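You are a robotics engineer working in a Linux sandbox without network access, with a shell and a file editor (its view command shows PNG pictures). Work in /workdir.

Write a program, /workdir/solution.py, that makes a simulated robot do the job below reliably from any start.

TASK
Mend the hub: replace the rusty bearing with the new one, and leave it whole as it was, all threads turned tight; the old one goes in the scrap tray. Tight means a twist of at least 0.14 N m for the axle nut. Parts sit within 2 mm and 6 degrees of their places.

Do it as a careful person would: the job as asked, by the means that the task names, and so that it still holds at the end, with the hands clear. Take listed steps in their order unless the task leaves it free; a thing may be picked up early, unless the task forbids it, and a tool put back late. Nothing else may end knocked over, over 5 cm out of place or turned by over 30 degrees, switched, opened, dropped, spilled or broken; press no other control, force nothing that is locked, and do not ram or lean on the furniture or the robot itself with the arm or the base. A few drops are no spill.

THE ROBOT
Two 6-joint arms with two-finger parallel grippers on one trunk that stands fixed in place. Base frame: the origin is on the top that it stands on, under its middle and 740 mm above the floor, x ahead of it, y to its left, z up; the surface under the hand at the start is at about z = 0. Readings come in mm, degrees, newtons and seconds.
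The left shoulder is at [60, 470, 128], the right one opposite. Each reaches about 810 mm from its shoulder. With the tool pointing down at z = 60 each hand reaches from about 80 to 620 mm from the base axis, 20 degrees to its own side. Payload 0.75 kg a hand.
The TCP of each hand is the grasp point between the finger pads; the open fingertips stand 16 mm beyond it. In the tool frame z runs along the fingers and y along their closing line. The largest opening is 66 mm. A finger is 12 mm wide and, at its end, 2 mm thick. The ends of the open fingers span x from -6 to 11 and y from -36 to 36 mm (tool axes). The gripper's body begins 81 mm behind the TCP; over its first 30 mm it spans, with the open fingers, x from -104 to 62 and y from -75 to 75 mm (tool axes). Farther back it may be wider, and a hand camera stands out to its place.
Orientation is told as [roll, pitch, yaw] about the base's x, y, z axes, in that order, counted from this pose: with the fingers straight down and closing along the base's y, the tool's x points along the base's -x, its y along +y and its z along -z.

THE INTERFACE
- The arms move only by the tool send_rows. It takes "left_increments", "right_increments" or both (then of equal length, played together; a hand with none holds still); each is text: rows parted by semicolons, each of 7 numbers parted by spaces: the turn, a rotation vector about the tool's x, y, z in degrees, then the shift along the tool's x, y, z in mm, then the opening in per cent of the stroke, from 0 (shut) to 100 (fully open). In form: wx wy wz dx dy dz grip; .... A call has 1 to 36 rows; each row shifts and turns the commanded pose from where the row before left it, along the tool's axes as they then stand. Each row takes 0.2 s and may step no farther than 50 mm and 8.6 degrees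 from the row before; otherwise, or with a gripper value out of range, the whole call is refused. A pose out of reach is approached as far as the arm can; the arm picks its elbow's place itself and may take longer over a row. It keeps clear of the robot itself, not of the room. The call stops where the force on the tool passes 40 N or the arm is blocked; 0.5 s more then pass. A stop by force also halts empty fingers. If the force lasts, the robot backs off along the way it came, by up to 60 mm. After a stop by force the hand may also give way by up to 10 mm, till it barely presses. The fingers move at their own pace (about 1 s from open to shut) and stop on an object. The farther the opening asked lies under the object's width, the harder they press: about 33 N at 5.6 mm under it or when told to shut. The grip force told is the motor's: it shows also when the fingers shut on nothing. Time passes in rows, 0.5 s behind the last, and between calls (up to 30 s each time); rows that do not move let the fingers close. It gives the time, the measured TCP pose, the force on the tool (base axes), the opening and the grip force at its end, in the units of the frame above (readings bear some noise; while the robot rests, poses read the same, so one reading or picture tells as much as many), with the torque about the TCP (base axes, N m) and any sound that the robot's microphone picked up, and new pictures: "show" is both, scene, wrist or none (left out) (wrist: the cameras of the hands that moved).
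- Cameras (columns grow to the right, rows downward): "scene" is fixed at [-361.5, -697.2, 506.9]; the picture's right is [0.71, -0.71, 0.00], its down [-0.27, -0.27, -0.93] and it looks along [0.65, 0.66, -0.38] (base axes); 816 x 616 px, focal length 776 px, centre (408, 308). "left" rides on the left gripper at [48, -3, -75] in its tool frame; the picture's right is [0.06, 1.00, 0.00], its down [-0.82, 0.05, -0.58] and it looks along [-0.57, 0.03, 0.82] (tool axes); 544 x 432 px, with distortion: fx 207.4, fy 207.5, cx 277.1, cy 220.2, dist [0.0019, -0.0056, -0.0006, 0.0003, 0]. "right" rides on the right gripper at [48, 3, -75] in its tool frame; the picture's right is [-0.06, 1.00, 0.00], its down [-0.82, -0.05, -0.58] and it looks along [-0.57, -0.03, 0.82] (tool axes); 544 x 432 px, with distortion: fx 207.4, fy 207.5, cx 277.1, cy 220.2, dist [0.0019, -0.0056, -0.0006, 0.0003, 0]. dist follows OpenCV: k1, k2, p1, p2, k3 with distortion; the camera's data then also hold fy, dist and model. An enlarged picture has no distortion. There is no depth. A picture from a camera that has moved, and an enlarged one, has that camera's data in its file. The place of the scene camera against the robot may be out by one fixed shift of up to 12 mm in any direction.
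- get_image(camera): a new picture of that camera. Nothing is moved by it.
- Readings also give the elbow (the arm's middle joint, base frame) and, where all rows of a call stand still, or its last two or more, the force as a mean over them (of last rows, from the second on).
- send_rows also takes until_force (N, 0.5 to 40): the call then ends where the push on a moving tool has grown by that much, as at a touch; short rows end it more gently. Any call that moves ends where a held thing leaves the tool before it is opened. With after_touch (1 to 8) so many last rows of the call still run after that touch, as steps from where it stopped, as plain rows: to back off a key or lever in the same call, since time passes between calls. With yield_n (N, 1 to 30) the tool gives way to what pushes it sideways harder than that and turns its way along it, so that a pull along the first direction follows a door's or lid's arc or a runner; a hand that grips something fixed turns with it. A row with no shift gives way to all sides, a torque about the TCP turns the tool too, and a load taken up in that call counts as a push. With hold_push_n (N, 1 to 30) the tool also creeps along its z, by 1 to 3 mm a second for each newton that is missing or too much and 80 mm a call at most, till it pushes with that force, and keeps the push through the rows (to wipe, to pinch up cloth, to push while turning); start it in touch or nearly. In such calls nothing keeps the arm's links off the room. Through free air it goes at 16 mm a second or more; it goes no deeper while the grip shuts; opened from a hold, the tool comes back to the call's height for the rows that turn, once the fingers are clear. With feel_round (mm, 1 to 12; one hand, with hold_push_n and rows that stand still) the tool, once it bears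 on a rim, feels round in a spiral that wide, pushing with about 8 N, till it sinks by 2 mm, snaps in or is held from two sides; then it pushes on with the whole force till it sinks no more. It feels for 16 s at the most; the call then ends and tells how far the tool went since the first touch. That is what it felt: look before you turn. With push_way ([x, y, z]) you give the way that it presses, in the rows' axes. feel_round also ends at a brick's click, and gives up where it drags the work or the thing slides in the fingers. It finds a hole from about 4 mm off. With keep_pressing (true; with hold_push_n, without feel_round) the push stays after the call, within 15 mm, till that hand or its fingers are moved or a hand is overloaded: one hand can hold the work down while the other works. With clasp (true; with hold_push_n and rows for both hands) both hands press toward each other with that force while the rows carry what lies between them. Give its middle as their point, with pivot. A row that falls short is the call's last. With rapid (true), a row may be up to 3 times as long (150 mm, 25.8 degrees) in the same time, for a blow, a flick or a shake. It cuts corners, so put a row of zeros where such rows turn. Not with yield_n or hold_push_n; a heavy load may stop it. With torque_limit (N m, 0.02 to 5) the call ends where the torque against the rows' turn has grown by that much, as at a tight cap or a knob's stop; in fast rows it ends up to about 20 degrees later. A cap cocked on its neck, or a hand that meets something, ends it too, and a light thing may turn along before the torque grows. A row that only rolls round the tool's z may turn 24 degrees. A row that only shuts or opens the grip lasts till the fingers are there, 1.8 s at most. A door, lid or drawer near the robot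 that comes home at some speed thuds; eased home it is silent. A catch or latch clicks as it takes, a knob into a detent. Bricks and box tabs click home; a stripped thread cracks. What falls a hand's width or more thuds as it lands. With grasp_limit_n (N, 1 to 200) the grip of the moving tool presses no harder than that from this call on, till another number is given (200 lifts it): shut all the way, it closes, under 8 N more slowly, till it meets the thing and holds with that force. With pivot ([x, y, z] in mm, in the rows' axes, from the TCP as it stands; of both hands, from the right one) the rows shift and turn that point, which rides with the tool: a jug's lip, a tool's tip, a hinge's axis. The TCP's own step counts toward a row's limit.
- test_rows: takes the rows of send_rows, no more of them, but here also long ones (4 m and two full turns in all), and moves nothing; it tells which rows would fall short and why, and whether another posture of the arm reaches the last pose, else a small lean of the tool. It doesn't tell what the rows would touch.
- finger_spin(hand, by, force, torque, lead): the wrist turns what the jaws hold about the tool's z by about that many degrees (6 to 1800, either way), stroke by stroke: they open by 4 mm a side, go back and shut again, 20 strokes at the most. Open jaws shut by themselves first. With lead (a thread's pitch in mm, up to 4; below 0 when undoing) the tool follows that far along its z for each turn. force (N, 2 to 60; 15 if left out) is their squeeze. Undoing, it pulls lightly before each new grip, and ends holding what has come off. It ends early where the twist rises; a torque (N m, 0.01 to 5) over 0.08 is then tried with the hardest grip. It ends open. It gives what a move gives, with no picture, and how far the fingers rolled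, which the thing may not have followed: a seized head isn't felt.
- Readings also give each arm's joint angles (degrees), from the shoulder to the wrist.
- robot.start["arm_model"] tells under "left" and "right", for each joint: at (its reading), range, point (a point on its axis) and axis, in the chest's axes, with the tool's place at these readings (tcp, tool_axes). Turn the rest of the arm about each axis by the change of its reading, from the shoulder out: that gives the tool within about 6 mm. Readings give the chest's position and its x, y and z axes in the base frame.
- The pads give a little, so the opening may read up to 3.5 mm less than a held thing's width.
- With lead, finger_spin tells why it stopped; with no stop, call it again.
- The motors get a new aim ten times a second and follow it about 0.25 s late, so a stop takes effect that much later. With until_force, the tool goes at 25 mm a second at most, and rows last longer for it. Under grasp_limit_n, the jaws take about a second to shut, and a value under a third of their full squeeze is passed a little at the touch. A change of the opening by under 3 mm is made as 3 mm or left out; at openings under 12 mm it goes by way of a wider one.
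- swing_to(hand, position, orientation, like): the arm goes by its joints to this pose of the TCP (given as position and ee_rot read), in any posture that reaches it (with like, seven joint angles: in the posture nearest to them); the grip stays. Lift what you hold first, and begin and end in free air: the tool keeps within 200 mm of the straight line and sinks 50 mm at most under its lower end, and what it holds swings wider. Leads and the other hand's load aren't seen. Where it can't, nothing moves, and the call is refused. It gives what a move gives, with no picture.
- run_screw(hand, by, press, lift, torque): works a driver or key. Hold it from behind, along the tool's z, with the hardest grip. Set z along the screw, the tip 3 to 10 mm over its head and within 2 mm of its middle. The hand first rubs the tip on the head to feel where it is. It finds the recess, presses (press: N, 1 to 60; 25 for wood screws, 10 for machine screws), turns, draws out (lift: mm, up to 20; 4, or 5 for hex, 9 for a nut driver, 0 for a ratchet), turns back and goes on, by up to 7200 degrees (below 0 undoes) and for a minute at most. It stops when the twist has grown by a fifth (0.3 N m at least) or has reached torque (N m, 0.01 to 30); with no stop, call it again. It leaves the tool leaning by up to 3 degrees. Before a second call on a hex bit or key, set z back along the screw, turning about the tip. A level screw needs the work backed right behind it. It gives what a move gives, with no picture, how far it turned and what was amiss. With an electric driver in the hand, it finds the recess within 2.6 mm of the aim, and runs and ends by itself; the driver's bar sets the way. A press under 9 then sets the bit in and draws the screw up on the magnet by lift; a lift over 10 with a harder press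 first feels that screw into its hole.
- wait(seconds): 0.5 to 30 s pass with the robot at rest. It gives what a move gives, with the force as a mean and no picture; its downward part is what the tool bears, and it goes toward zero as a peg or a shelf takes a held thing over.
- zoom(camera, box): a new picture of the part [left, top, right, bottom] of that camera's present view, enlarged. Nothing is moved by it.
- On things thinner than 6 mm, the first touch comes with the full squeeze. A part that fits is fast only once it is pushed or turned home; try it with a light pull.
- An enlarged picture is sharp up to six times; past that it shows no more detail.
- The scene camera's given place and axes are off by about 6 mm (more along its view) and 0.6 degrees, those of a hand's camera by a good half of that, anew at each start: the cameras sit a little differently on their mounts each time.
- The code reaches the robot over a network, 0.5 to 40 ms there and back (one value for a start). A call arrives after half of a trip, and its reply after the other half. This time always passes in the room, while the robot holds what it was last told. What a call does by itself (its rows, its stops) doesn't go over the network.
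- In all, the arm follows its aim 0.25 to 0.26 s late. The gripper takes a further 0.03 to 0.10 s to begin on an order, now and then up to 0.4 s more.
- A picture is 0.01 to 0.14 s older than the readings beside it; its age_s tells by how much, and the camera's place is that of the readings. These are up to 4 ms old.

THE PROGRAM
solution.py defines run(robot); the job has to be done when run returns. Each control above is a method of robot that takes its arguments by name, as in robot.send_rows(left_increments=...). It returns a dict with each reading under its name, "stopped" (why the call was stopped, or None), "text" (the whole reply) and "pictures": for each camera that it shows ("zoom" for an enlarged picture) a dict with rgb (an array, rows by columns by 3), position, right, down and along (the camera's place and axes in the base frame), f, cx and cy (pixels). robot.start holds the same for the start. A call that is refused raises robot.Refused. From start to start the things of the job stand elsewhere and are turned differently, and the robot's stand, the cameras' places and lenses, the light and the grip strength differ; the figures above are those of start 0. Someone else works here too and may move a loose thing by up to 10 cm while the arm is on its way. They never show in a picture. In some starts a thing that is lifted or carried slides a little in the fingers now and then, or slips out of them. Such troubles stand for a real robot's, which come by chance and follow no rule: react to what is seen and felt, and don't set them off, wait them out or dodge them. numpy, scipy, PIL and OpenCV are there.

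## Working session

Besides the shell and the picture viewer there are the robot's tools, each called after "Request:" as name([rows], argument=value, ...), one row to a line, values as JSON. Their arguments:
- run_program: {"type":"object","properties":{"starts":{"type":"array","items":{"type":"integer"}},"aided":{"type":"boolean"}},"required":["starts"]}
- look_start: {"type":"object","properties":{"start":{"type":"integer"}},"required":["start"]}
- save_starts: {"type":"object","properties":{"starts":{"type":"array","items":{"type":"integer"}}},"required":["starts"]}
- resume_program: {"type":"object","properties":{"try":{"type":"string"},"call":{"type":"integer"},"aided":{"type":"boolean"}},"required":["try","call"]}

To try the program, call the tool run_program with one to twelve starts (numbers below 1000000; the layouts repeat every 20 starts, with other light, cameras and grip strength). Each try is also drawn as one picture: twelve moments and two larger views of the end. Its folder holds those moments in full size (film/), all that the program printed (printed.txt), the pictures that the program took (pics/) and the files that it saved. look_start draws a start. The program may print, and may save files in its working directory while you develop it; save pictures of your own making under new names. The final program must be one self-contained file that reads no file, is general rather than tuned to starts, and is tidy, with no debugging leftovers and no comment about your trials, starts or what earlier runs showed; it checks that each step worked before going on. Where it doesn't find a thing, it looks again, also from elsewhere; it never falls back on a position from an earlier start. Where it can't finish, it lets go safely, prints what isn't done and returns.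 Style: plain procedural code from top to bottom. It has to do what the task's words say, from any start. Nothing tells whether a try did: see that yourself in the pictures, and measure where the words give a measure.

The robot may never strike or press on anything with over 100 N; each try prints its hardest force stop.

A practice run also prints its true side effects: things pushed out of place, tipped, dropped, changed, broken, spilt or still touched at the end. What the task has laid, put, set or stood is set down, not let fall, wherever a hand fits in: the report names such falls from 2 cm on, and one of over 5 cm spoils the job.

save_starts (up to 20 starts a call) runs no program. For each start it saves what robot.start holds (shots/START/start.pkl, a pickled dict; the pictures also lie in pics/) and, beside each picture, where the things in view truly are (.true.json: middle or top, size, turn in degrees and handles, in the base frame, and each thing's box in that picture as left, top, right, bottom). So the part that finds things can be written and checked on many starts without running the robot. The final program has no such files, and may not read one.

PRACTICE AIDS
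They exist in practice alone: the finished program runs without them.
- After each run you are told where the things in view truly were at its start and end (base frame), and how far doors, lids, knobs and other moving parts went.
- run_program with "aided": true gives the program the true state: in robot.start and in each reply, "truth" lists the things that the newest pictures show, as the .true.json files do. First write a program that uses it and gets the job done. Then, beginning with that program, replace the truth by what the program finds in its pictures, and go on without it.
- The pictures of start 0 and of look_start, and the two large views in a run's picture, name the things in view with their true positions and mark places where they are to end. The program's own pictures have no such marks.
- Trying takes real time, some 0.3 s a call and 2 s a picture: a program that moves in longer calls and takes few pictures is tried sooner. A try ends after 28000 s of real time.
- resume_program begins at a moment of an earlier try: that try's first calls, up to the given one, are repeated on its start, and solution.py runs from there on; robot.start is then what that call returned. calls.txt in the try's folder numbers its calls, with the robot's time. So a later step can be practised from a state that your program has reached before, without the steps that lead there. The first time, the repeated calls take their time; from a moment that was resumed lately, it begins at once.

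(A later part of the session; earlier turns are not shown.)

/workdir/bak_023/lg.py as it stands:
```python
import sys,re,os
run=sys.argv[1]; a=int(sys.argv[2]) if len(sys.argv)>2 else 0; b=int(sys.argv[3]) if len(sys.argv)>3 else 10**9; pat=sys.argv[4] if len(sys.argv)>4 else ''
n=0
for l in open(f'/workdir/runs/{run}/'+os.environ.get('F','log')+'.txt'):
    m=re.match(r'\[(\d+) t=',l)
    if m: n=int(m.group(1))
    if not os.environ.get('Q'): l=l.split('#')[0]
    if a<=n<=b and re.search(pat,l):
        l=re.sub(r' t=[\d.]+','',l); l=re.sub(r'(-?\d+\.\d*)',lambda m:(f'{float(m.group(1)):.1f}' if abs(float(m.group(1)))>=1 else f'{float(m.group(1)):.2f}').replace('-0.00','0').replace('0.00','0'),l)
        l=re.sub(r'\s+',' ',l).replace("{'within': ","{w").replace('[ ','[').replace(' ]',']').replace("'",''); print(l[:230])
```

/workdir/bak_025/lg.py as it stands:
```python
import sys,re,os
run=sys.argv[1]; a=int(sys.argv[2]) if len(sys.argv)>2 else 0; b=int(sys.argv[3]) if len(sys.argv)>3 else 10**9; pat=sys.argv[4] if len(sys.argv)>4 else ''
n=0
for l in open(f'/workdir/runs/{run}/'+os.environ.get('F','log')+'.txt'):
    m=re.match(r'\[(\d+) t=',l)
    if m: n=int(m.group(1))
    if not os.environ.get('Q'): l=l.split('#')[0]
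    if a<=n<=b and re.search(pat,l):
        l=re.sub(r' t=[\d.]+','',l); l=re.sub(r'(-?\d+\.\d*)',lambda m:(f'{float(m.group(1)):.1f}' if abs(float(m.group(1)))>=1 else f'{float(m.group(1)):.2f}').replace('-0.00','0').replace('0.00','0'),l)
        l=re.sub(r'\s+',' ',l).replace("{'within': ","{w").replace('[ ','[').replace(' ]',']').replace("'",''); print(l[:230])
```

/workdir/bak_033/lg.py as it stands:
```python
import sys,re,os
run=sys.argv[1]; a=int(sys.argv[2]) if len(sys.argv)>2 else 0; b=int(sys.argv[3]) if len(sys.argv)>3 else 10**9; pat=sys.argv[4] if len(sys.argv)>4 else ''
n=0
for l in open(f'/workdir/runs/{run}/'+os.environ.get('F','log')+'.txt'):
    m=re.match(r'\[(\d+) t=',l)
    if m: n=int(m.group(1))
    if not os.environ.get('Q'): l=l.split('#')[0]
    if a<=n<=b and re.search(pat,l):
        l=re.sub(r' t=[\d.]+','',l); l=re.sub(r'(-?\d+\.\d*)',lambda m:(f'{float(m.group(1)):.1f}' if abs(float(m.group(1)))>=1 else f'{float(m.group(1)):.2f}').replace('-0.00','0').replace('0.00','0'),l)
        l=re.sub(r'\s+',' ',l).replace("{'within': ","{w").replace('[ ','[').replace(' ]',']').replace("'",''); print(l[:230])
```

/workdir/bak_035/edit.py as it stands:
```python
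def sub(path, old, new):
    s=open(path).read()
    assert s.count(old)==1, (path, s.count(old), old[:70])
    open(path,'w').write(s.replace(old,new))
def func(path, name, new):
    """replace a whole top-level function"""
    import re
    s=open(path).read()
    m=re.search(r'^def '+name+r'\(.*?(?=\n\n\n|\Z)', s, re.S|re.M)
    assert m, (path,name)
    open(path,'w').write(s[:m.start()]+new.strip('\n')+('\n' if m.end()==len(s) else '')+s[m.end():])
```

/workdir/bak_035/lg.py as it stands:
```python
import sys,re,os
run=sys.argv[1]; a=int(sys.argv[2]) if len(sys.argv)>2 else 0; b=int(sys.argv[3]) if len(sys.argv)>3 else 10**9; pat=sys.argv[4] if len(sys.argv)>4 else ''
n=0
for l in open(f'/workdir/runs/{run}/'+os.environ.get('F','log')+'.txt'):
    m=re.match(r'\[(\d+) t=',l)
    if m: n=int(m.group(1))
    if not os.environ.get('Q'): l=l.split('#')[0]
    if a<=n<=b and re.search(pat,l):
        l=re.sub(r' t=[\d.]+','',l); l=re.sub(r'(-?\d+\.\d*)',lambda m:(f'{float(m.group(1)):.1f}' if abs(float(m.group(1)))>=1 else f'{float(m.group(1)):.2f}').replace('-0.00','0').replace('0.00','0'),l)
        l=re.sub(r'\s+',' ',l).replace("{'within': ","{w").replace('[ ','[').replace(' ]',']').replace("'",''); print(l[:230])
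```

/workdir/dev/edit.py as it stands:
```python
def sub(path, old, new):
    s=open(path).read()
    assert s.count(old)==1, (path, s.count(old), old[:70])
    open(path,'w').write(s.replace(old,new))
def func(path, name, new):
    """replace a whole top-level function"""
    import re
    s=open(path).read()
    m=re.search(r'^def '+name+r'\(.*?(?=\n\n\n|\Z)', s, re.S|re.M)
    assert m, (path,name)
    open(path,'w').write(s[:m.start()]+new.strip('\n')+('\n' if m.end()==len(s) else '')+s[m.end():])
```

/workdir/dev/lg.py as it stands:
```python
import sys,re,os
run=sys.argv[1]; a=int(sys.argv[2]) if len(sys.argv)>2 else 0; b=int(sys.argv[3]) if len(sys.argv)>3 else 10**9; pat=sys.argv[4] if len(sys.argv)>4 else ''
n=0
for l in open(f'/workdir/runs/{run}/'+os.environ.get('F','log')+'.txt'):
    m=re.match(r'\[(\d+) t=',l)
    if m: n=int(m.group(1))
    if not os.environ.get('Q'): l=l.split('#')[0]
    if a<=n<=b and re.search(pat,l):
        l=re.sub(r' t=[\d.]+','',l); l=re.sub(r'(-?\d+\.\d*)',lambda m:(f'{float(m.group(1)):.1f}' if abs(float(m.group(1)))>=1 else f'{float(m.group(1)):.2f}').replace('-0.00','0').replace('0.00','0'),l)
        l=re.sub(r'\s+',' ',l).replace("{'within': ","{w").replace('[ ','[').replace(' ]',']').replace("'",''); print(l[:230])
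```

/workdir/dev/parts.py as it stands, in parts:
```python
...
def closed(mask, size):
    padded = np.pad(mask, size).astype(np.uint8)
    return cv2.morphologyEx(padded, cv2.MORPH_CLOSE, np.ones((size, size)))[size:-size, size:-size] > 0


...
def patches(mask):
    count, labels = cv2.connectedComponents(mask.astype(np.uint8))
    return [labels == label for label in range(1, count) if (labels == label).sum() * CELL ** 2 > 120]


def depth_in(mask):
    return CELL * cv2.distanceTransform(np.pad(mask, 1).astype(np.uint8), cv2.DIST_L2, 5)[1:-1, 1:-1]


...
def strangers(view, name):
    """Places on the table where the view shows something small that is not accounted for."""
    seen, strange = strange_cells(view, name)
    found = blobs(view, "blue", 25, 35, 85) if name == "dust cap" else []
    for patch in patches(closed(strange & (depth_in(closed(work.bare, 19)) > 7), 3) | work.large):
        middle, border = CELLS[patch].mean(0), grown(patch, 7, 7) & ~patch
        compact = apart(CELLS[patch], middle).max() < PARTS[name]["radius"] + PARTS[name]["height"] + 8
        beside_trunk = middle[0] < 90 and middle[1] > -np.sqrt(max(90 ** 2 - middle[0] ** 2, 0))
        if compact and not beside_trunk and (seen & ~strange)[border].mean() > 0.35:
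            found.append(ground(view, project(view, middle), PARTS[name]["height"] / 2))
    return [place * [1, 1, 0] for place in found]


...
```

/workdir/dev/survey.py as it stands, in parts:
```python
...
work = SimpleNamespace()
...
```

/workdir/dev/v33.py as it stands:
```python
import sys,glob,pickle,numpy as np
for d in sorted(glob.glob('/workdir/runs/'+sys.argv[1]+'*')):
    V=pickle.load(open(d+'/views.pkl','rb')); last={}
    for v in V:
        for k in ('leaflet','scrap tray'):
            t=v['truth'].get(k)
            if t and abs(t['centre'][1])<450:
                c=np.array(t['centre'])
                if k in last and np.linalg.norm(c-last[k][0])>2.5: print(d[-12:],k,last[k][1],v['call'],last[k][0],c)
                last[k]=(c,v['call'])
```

View /workdir/dev/a.png

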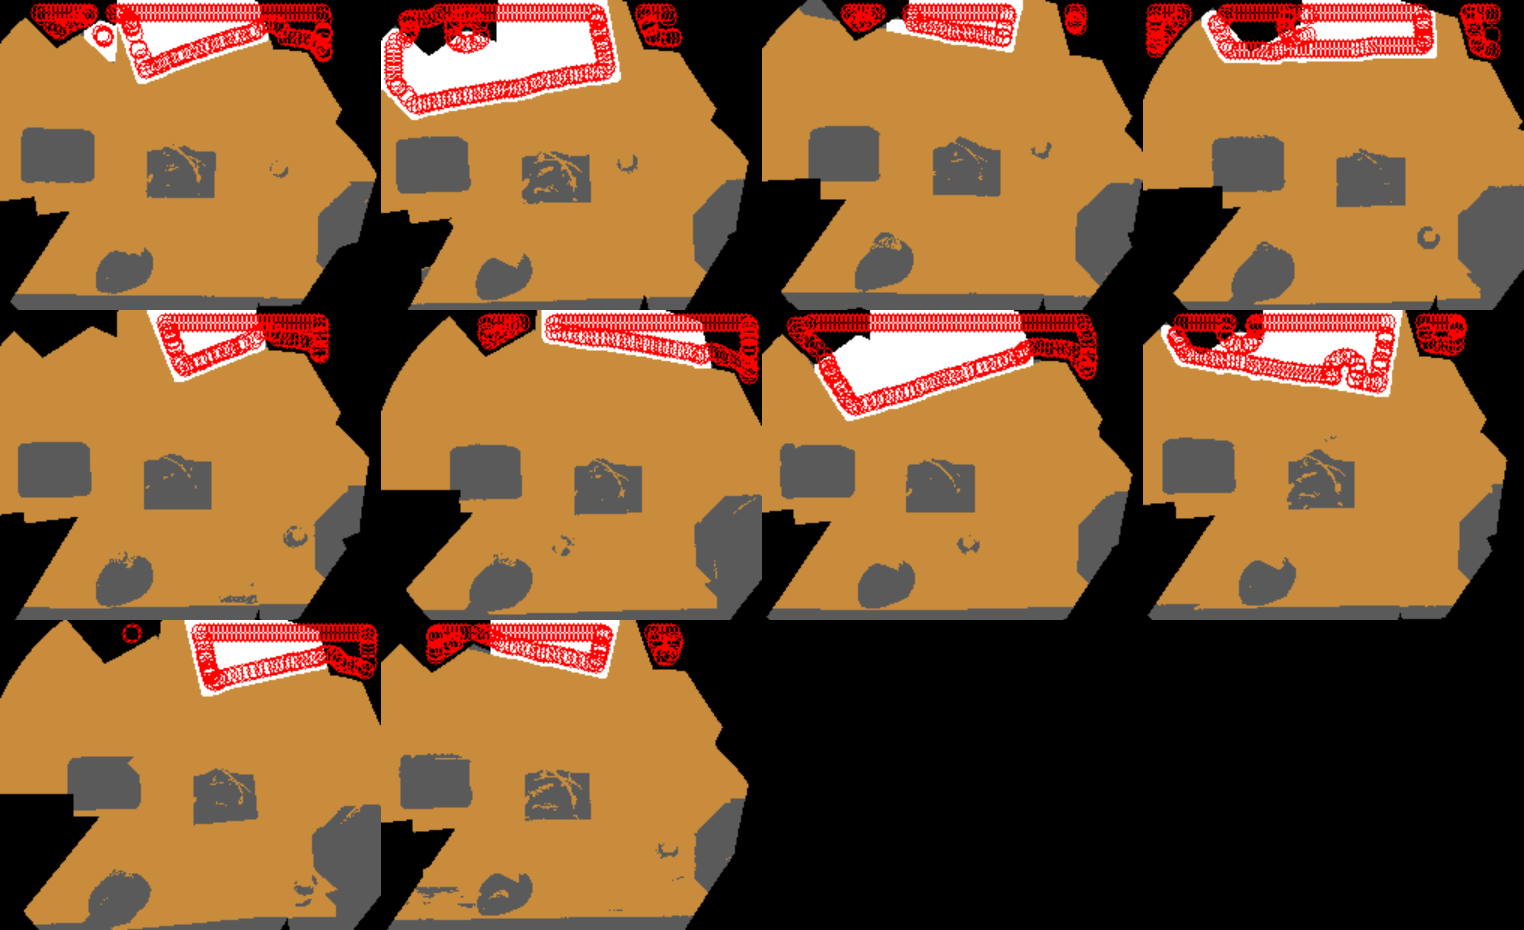

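```bash
cd /workdir/dev; cat > /tmp/e3.py <<'EOF'
import sys; sys.path.insert(0,'/workdir/dev')
from edit import *
P='/workdir/dev/parts.py'; J='/workdir/dev/job.py'
sub(P,'''    for patch in patches(closed(strange & (depth_in(closed(work.bare, 19)) > 7), 3) | work.large):''',
'''    table = depth_in(closed(work.bare | (seen & ~strange), 19)) > 7
    for patch in patches(closed(strange & table, 3) | work.large):''')
EOF
python /tmp/e3.py; python -c "import job"; cat ../solution.py
```

```text
import sys
sys.path.insert(0,'/workdir/dev')
import drive
def run(robot):
    drive.slipping(robot,0.55,('hub',))
```

Request:
run_program(starts=[383,387,388,391,373,364,369,378], aided=true)

```text
start 383: the program ran to its end; ended at 1379 s after 1189 calls; force stops 0; side effects: none; picture: runs/036_start383/film.png
truly, at the start (base frame, mm): new bearing middle [62.0, -310.0, 8.0], turned 178.0 degrees; trailer hub middle [175.0, -200.0, 67.0], turned -90.0 degrees; dust cap middle [175.0, -200.0, 100.0], turned -90.0 degrees; scrap tray top [205.0, 30.0, 4.0], turned -90.0 degrees; fuse holder middle [270.0, 545.0, 10.0], turned -90.0 degrees; leaflet middle [510.0, -119.0, 133.0], turned -89.0 degrees
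truly, at the end (base frame, mm): trailer hub middle [174.0, -200.0, 67.0], turned -89.0 degrees; dust cap middle [174.0, -200.0, 100.0], turned -86.0 degrees; rusty bearing middle [202.0, 16.0, 12.0], turned -91.0 degrees; scrap tray top [205.0, 30.0, 4.0], turned -90.0 degrees; scrap tray middle [205.0, 30.0, 14.0], turned -90.0 degrees; fuse holder middle [270.0, 545.0, 10.0], turned -90.0 degrees; leaflet middle [510.0, -119.0, 133.0], turned -89.0 degrees
[69] INJECTED at r=63 /dust  363 -192 20 t180 y149
[89] the fingers cannot get at it /dust  363 -192 20 t180 y149
[101] the fingers cannot get at it /dust  363 -192 20 t180 y149
[146] it lay awkwardly and has to  /dust  273 -434 19 t180 y-121
[188] it lay awkwardly and has to  /dust  273 -449 28 t91 y1
[234] it lay awkwardly and has to  /dust  277 -478 19 t0 y79
[370] INJECTED at r=17 /axle  171 -146 76 t90 y-45
[424] it lay awkwardly and has to  /axle  310 -375 7 t0 y22
[850] INJECTED at r=58 /small 258 -371 8 t0 y136
[937] INJECTED at r=82 /thrus 210 -297 2 t0 y3
[990] it had to be gripped anew /thrus 40 -156 2 t0 y-40
[1189]  /dust  174 -200 100 t0 y-86

start 387: the program ran to its end; ended at 832 s after 475 calls; force stops 0; side effects: none; picture: runs/036_start387/film.png
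truly, at the start (base frame, mm): new bearing middle [67.0, -114.0, 8.0], turned -28.0 degrees; trailer hub middle [175.0, -200.0, 67.0], turned -90.0 degrees; dust cap middle [175.0, -200.0, 100.0], turned -90.0 degrees; scrap tray top [205.0, 30.0, 4.0], turned -90.0 degrees; fuse holder middle [270.0, 545.0, 10.0], turned -90.0 degrees; leaflet middle [527.0, -296.0, 133.0], turned -100.0 degrees
truly, at the end (base frame, mm): new bearing middle [67.0, -114.0, 8.0], turned -28.0 degrees; trailer hub middle [175.0, -200.0, 67.0], turned -90.0 degrees; small bearing middle [175.0, -200.0, 87.0], turned -90.0 degrees; thrust washer middle [175.0, -200.0, 96.0], turned -90.0 degrees; axle nut middle [185.0, -187.0, 112.0], turned 11.0 degrees; dust cap middle [35.0, -228.0, 19.0], turned 37.0 degrees; scrap tray top [205.0, 30.0, 4.0], turned -90.0 degrees; scrap tray middle [205.0, 30.0, 14.0], turned -90.0 degrees; fuse holder middle [270.0, 545.0, 10.0], turned -90.0 degrees; leaflet middle [527.0, -296.0, 133.0], turned -100.0 degrees
[164] INJECTED at r=21 /axle  185 -187 112 t90 y11
[214] it cannot be found /axle  185 -187 112 t90 y11
[263] it cannot be found /axle  185 -187 112 t90 y11
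[320] it cannot be found /axle  185 -187 112 t90 y11
[371] the fingers cannot get at it /axle  185 -187 112 t90 y11
[418] it cannot be found /axle  185 -187 112 t90 y11
[471] it cannot be found /axle  185 -187 112 t90 y11
LOST axle nut

start 388: the program ran to its end; ended at 1269 s after 1079 calls; force stops 0; side effects: none; picture: runs/036_start388/film.png
truly, at the start (base frame, mm): new bearing middle [65.0, -155.0, 8.0], turned 58.0 degrees; trailer hub middle [175.0, -100.0, 67.0], turned -90.0 degrees; dust cap middle [175.0, -100.0, 100.0], turned -90.0 degrees; scrap tray top [205.0, 130.0, 4.0], turned -90.0 degrees; leaflet middle [459.0, -88.0, 133.0], turned -73.0 degrees; scrap tray middle [205.0, 130.0, 14.0], turned -90.0 degrees; pushrod middle [280.0, -640.0, 42.0], turned -90.0 degrees; pushrod middle [280.0, -680.0, 42.0], turned -90.0 degrees; pushrod middle [280.0, -720.0, 42.0], turned -90.0 degrees
truly, at the end (base frame, mm): trailer hub middle [175.0, -99.0, 67.0], turned -90.0 degrees; dust cap middle [175.0, -99.0, 100.0], turned -59.0 degrees; rusty bearing middle [208.0, 116.0, 12.0], turned -88.0 degrees; scrap tray top [205.0, 130.0, 4.0], turned -90.0 degrees; leaflet middle [459.0, -88.0, 133.0], turned -73.0 degrees; scrap tray middle [205.0, 130.0, 14.0], turned -90.0 degrees; fuse holder middle [270.0, 645.0, 10.0], turned -90.0 degrees
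[170] INJECTED at r=83 /axle  213 -135 69 t0 y-140
[250] INJECTED at r=84 /thrus 120 -116 64 t0 y-63
[338] INJECTED at r=25 /small 175 -101 96 t6 y-90
[432] it slipped out of the finger /trail 174 -100 67 t0 y-89
[601] INJECTED at r=99 /new b 82 -146 8 t0 y-83
[751] INJECTED at r=55 /small 163 -369 8 t0 y-117
[786] it slipped out of the finger /small 158 -369 8 t0 y-113
[828] it had to be gripped anew /small 167 -237 8 t0 y115
[1079]  /dust  175 -99 100 t0 y-59

start 391: the program ran to its end; ended at 1306 s after 1110 calls; force stops 0; side effects: none; picture: runs/036_start391/film.png
truly, at the start (base frame, mm): new bearing middle [278.0, -122.0, 8.0], turned -124.0 degrees; trailer hub middle [175.0, -100.0, 67.0], turned -90.0 degrees; dust cap middle [175.0, -100.0, 100.0], turned -90.0 degrees; scrap tray top [205.0, 130.0, 4.0], turned -90.0 degrees; leaflet middle [470.0, -38.0, 133.0], turned -99.0 degrees; scrap tray middle [205.0, 130.0, 14.0], turned -90.0 degrees
truly, at the end (base frame, mm): new bearing middle [175.0, -100.0, 50.0], turned 151.0 degrees; trailer hub middle [175.0, -99.0, 67.0], turned -90.0 degrees; dust cap middle [175.0, -99.0, 100.0], turned -55.0 degrees; rusty bearing middle [205.0, 114.0, 12.0], turned -33.0 degrees; scrap tray top [205.0, 131.0, 4.0], turned -90.0 degrees; scrap tray middle [205.0, 131.0, 14.0], turned -90.0 degrees; leaflet middle [479.0, -44.0, 133.0], turned -96.0 degrees; fuse holder middle [270.0, 645.0, 10.0], turned -90.0 degrees
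[178] INJECTED at r=36 /axle  175 -100 114 t0 y-48
[254] INJECTED at r=64 /thrus 186 -153 64 t0 y146
[346] INJECTED at r=39 /small 156 -192 8 t0 y11
[518] INJECTED at r=96 /rusty 185 41 8 t0 y-31
[584] it is not where it was /new b 293 -33 8 t0 y-120
[647] it slipped out of the finger /new b 175 -100 50 t0 y152
[736] INJECTED at r=21 /small 212 -229 18 t73 y-128
[792] it lay awkwardly and has to  /small 316 -357 8 t0 y12
[889] it is not where it was /axle  238 -250 7 t0 y-47
[996] it is not where it was /dust  153 -255 19 t0 y142
[1033] INJECTED at r=106 /dust  160 -220 19 t0 y146
[1110]  /dust  175 -99 100 t0 y-55

start 373: the program ran to its end; ended at 840 s after 748 calls; force stops 0; side effects: none; picture: runs/036_start373/film.png
truly, at the start (base frame, mm): new bearing middle [204.0, -242.0, 8.0], turned 25.0 degrees; trailer hub middle [175.0, -100.0, 67.0], turned -90.0 degrees; dust cap middle [175.0, -100.0, 100.0], turned -90.0 degrees; scrap tray top [205.0, 130.0, 4.0], turned -90.0 degrees; fuse holder middle [270.0, 645.0, 10.0], turned -90.0 degrees; pushrod middle [280.0, -640.0, 42.0], turned -90.0 degrees; leaflet middle [428.0, -9.0, 133.0], turned -81.0 degrees; pushrod middle [280.0, -680.0, 42.0], turned -90.0 degrees
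truly, at the end (base frame, mm): new bearing middle [204.0, -242.0, 8.0], turned 25.0 degrees; trailer hub middle [19.0, -158.0, 20.0], turned 8.0 degrees; small bearing middle [208.0, -324.0, 8.0], turned 147.0 degrees; thrust washer middle [271.0, -282.0, 2.0], turned -35.0 degrees; axle nut middle [126.0, -237.0, 7.0], turned 15.0 degrees; dust cap middle [100.0, -338.0, 28.0], turned 172.0 degrees; rusty bearing middle [201.0, 120.0, 12.0], turned 22.0 degrees; scrap tray top [205.0, 132.0, 4.0], turned -90.0 degrees; scrap tray middle [205.0, 132.0, 14.0], turned -90.0 degrees; leaflet middle [428.0, -9.0, 133.0], turned -81.0 degrees; fuse holder middle [270.0, 645.0, 10.0], turned -90.0 degrees
[76] INJECTED at r=102 /dust  100 -338 28 t91 y172
[94] the fingers cannot get at it /dust  100 -338 28 t91 y172
[107] the fingers cannot get at it /dust  100 -338 28 t91 y172
[125] the fingers cannot get at it /dust  100 -338 28 t91 y172
[143] the fingers cannot get at it /dust  100 -338 28 t91 y172
[161] the fingers cannot get at it /dust  100 -338 28 t91 y172
[179] the fingers cannot get at it /dust  100 -338 28 t91 y172
LOST dust cap
[274] INJECTED at r=35 /axle  175 -100 114 t0 y-105
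[345] INJECTED at r=55 /thrus 158 -126 79 t63 y-24
[394] it lay awkwardly and has to  /thrus 269 -345 2 t0 y-134
[467] INJECTED at r=72 /small 184 -148 70 t0 y-86
[523] it lay awkwardly and has to  /small 273 -346 8 t0 y94
[688] INJECTED at r=81 /rusty 172 -57 18 t180 y36

start 364: the program ran to its end; ended at 1741 s after 1523 calls; force stops 0; side effects: none; picture: runs/036_start364/film.png
truly, at the start (base frame, mm): new bearing middle [79.0, -324.0, 8.0], turned 51.0 degrees; trailer hub middle [175.0, -100.0, 67.0], turned -90.0 degrees; dust cap middle [175.0, -100.0, 100.0], turned -90.0 degrees; scrap tray top [205.0, 130.0, 4.0], turned -90.0 degrees; fuse holder middle [270.0, 645.0, 10.0], turned -90.0 degrees; pushrod middle [280.0, -640.0, 42.0], turned -90.0 degrees; pushrod middle [280.0, -680.0, 42.0], turned -90.0 degrees
truly, at the end (base frame, mm): trailer hub middle [175.0, -99.0, 67.0], turned -89.0 degrees; dust cap middle [175.0, -99.0, 100.0], turned 52.0 degrees; rusty bearing middle [203.0, 112.0, 12.0], turned -57.0 degrees; scrap tray top [205.0, 130.0, 4.0], turned -90.0 degrees; scrap tray middle [205.0, 130.0, 14.0], turned -90.0 degrees; fuse holder middle [270.0, 645.0, 10.0], turned -90.0 degrees; leaflet middle [567.0, -127.0, 133.0], turned -92.0 degrees
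[72] INJECTED at r=52 /dust  252 -193 19 t180 y79
[119] it lay awkwardly and has to  /dust  294 -362 28 t91 y177
[167] it lay awkwardly and has to  /dust  286 -391 19 t0 y-176
[304] INJECTED at r=72 /axle  184 -147 69 t180 y37
[361] it lay awkwardly and has to  /axle  311 -304 7 t180 y154
[409] it lay awkwardly and has to  /axle  318 -310 14 t90 y153
[452] it lay awkwardly and has to  /axle  313 -310 7 t0 y-177
[529] INJECTED at r=74 /thrus 58 -158 2 t180 y-63
[759] INJECTED at r=36 /rusty 175 -100 50 t0 y-51
[860] INJECTED at r=67 /new b 203 -276 8 t0 y21
[1012] INJECTED at r=27 /small 165 -148 70 t0 y-177
[1060] it lay awkwardly and has to  /small 316 -306 8 t0 y-177
[1134] INJECTED at r=53 /thrus 102 -122 2 t0 y-50
[1182] it had to be gripped anew /thrus 292 -180 2 t0 y111
[1367] INJECTED at r=41 /dust  184 -324 19 t180 y-105
[1414] it lay awkwardly and has to  /dust  312 -257 28 t91 y-20
[1456] it lay awkwardly and has to  /dust  291 -290 19 t0 y18
[1523]  /dust  175 -99 100 t0 y52

start 369: the program ran to its end; ended at 1173 s after 994 calls; force stops 0; side effects: none; picture: runs/036_start369/film.png
truly, at the start (base frame, mm): new bearing middle [287.0, -80.0, 8.0], turned -169.0 degrees; trailer hub middle [175.0, -100.0, 67.0], turned -90.0 degrees; dust cap middle [175.0, -100.0, 100.0], turned -90.0 degrees; scrap tray top [205.0, 130.0, 4.0], turned -90.0 degrees; leaflet middle [483.0, -208.0, 133.0], turned -106.0 degrees; scrap tray middle [205.0, 130.0, 14.0], turned -90.0 degrees
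truly, at the end (base frame, mm): new bearing middle [175.0, -100.0, 50.0], turned 180.0 degrees; trailer hub middle [175.0, -100.0, 67.0], turned -89.0 degrees; dust cap middle [175.0, -100.0, 100.0], turned 50.0 degrees; rusty bearing middle [207.0, 114.0, 12.0], turned -88.0 degrees; scrap tray top [205.0, 130.0, 4.0], turned -90.0 degrees; scrap tray middle [205.0, 130.0, 14.0], turned -90.0 degrees; fuse holder middle [270.0, 645.0, 10.0], turned -90.0 degrees; leaflet middle [483.0, -208.0, 133.0], turned -106.0 degrees
[180] INJECTED at r=81 /axle  131 -191 7 t180 y5
[221] it slipped out of the finger /axle  140 -242 7 t0 y47
[739] INJECTED at r=104 /axle  121 -222 7 t0 y47
[876] INJECTED at r=114 /dust  206 -206 19 t0 y129
[924] it had to be gripped anew /dust  217 -235 19 t0 y95
[994]  /dust  175 -100 100 t0 y50

start 378: the program ran to its end; ended at 955 s after 818 calls; force stops 0; side effects: none; picture: runs/036_start378/film.png
truly, at the start (base frame, mm): new bearing middle [27.0, -159.0, 8.0], turned 94.0 degrees; trailer hub middle [175.0, -100.0, 67.0], turned -90.0 degrees; dust cap middle [175.0, -100.0, 100.0], turned -90.0 degrees; scrap tray top [205.0, 130.0, 4.0], turned -90.0 degrees; leaflet middle [466.0, -230.0, 133.0], turned -96.0 degrees; scrap tray middle [205.0, 130.0, 14.0], turned -90.0 degrees; pushrod middle [280.0, -640.0, 42.0], turned -90.0 degrees
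truly, at the end (base frame, mm): 
[173] INJECTED at r=74 /axle  176 -99 123 t1 y139
[206] the fingers did not get hold /axle  346 -278 7 t178 y53
[244] the fingers did not get hold /axle  361 -272 7 t178 y56
[306] it lay awkwardly and has to  /axle  126 -227 7 t180 y15
[361] it lay awkwardly and has to  /axle  126 -231 7 t180 y-105
[410] it lay awkwardly and has to  /axle  125 -231 7 t179 y75
[462] it lay awkwardly and has to  /axle  125 -230 7 t180 y75
LOST axle nut
[497] INJECTED at r=32 /thrus 190 -51 64 t180 y-29
[532] it slipped out of the finger /thrus 191 -50 64 t180 y-22
[761] INJECTED at r=120 /rusty 190 3 8 t0 y-96
```

```bash
cd /workdir/dev; python v33.py 036; python lg.py 036_start378 300 465 'choose_grip|swinging_spot|measure_held|lay_down|PRINT|take_hold|in_reach' | cut -c1-200; echo; python lg.py 036_start373 76 110 'choose_grip|in_reach|PRINT|confirm|TEXT' | cut -c1-200
```

```text
036_start378 leaflet 240 250 [ 466. -230.  133.] [ 475. -229.  133.]
036_start378 leaflet 280 312 [ 475. -229.  133.] [ 483. -229.  133.]
036_start391 leaflet 750 752 [470. -38. 133.] [479. -44. 133.]
[305] lay_down (axle nut, [121.5 -215.8 23.9 -29.3 8.1 -15.4]) -> None 
[306] PRINT axle nut: it lay awkwardly and has to be gripped anew /axle 126 -227 7 t180 y15 
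[319] in_reach ([127.1 -228.0 15.7 0 0 104.2]) -> True 
[319] choose_grip (axle nut) -> (66, -75.8, 0, 0) 
[343] take_hold (axle nut, 0) -> None 
[344] in_reach ([342.0 76.0 30.0 0 0 -117.3]) -> False 
[344] in_reach ([324.0 202.0 30.0 0 0 8.6]) -> False 
[344] in_reach ([360.0 94.0 30.0 0 0 -118.0]) -> False 
[344] in_reach ([342.0 202.0 30.0 0 0 7.2]) -> False 
[345] in_reach ([126.0 -230.0 30.0 0 0 -15.4]) -> True 
[346] in_reach ([118.8 -228.0 27.9 -29.3 8.1 -15.4]) -> True 
[347] in_reach ([136.3 -232.8 25.0 42.3 -11.6 -15.4]) -> True 
[347] swinging_spot (axle nut) -> ([126.0 -230.0 0], 164.6) 
[351] measure_held (axle nut) -> None 
[360] lay_down (axle nut, [125.7 -230.1 17.6 0 0 -15.4]) -> None 
[361] PRINT axle nut: it lay awkwardly and has to be gripped anew /axle 126 -231 7 t180 y-105 
[374] in_reach ([127.8 -231.4 15.9 0 0 164.7]) -> True 
[374] choose_grip (axle nut) -> (39.4, -15.3, 0, 0) 
[392] take_hold (axle nut, 0) -> None 
[393] in_reach ([342.0 76.0 30.0 0 0 -117.3]) -> False 
[393] in_reach ([324.0 202.0 30.0 0 0 8.6]) -> False 
[393] in_reach ([360.0 94.0 30.0 0 0 -118.0]) -> False 
[393] in_reach ([342.0 202.0 30.0 0 0 7.2]) -> False 
[394] in_reach ([126.0 -230.0 30.0 0 0 -15.4]) -> True 
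[395] in_reach ([118.8 -228.0 27.9 -29.3 8.1 -15.4]) -> True 
[396] in_reach ([136.3 -232.8 25.0 42.3 -11.6 -15.4]) -> True 
[396] swinging_spot (axle nut) -> ([126.0 -230.0 0], 164.6) 
[400] measure_held (axle nut) -> None 
[409] lay_down (axle nut, [126.4 -230.2 17.9 0 0 -15.4]) -> None 
[410] PRINT axle nut: it lay awkwardly and has to be gripped anew /axle 125 -231 7 t179 y75 
[423] in_reach ([126.6 -230.2 15.8 0 0 -15.0]) -> True 
[423] choose_grip (axle nut) -> (39.4, 165.0, 0, 0) 
[444] take_hold (axle nut, 0) -> None 
[445] in_reach ([342.0 76.0 30.0 0 0 -117.3]) -> False 
[445] in_reach ([324.0 202.0 30.0 0 0 8.6]) -> False 
[445] in_reach ([360.0 94.0 30.0 0 0 -118.0]) -> False 
[445] in_reach ([342.0 202.0 30.0 0 0 7.2]) -> False 
[446] in_reach ([126.0 -230.0 30.0 0 0 -15.4]) -> True 
[447] in_reach ([118.8 -228.0 27.9 -29.3 8.1 -15.4]) -> True 
[448] in_reach ([136.3 -232.8 25.0 42.3 -11.6 -15.4]) -> True 
[448] swinging_spot (axle nut) -> ([126.0 -230.0 0], 164.6) 
[451] measure_held (axle nut) -> None 
[461] lay_down (axle nut, [125.2 -229.9 17.8 0 0 -15.4]) -> None 
[462] PRINT axle nut: it lay awkwardly and has to be gripped anew /axle 125 -230 7 t180 y75 

[76] PRINT dust cap: INJECTED at r=102 /dust 100 -338 28 t91 y172 
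[92] confirm ({}, 5.7, 1, dust cap, [101.7 -312.9 26.9 6.8 56.9 -6.8], (4, 4, 1, 0.40, 0.40, 6)) -> (11.5, dust cap, [101.8 -313.9 27.5 7.1 56.9 -7.1]) 
[94] in_reach ([100.2 -319.9 37.5 -1.3 24.2 93.0]) -> False 
[94] in_reach ([100.2 -319.9 37.5 -1.3 24.2 93.0]) -> False 
[94] choose_grip (dust cap) RAISED the fingers cannot get at it /dust 100 -338 28 t91 y172 
[94] PRINT dust cap: the fingers cannot get at it /dust 100 -338 28 t91 y172 
[104] confirm ({}, 5.6, 1, dust cap, [101.5 -313.0 26.8 6.8 56.9 -6.8], (4, 4, 1, 0.40, 0.40, 6)) -> (12.0, dust cap, [102.0 -313.9 27.2 7.2 56.8 -7.2]) 
[104] confirm ({}, 4.3, 0.75, dust cap, [101.5 -313.0 26.9 6.8 56.9 -6.8], (4, 4, 2, 6, 6, 6)) -> (9.2, dust cap, [102.0 -313.9 27.3 7.2 56.9 -7.2]) 
[104] confirm ({}, 0.79, 0.75, dust cap, [97.6 -346.8 23.1 6.5 55.9 174.2], (4, 4, 2, 6, 6, 6)) -> (0, dust cap, [98.3 -347.7 21.4 6.3 56.4 174.2]) 
[106] in_reach ([100.4 -319.8 37.2 -1.2 24.2 92.9]) -> False 
[106] in_reach ([100.4 -319.8 37.2 -1.2 24.2 92.9]) -> False 
[107] in_reach ([109.5 -334.2 55.1 30.1 -3.8 172.8]) -> False 
[107] choose_grip (dust cap) RAISED the fingers cannot get at it /dust 100 -338 28 t91 y172 
[107] PRINT dust cap: the fingers cannot get at it /dust 100 -338 28 t91 y172 
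```

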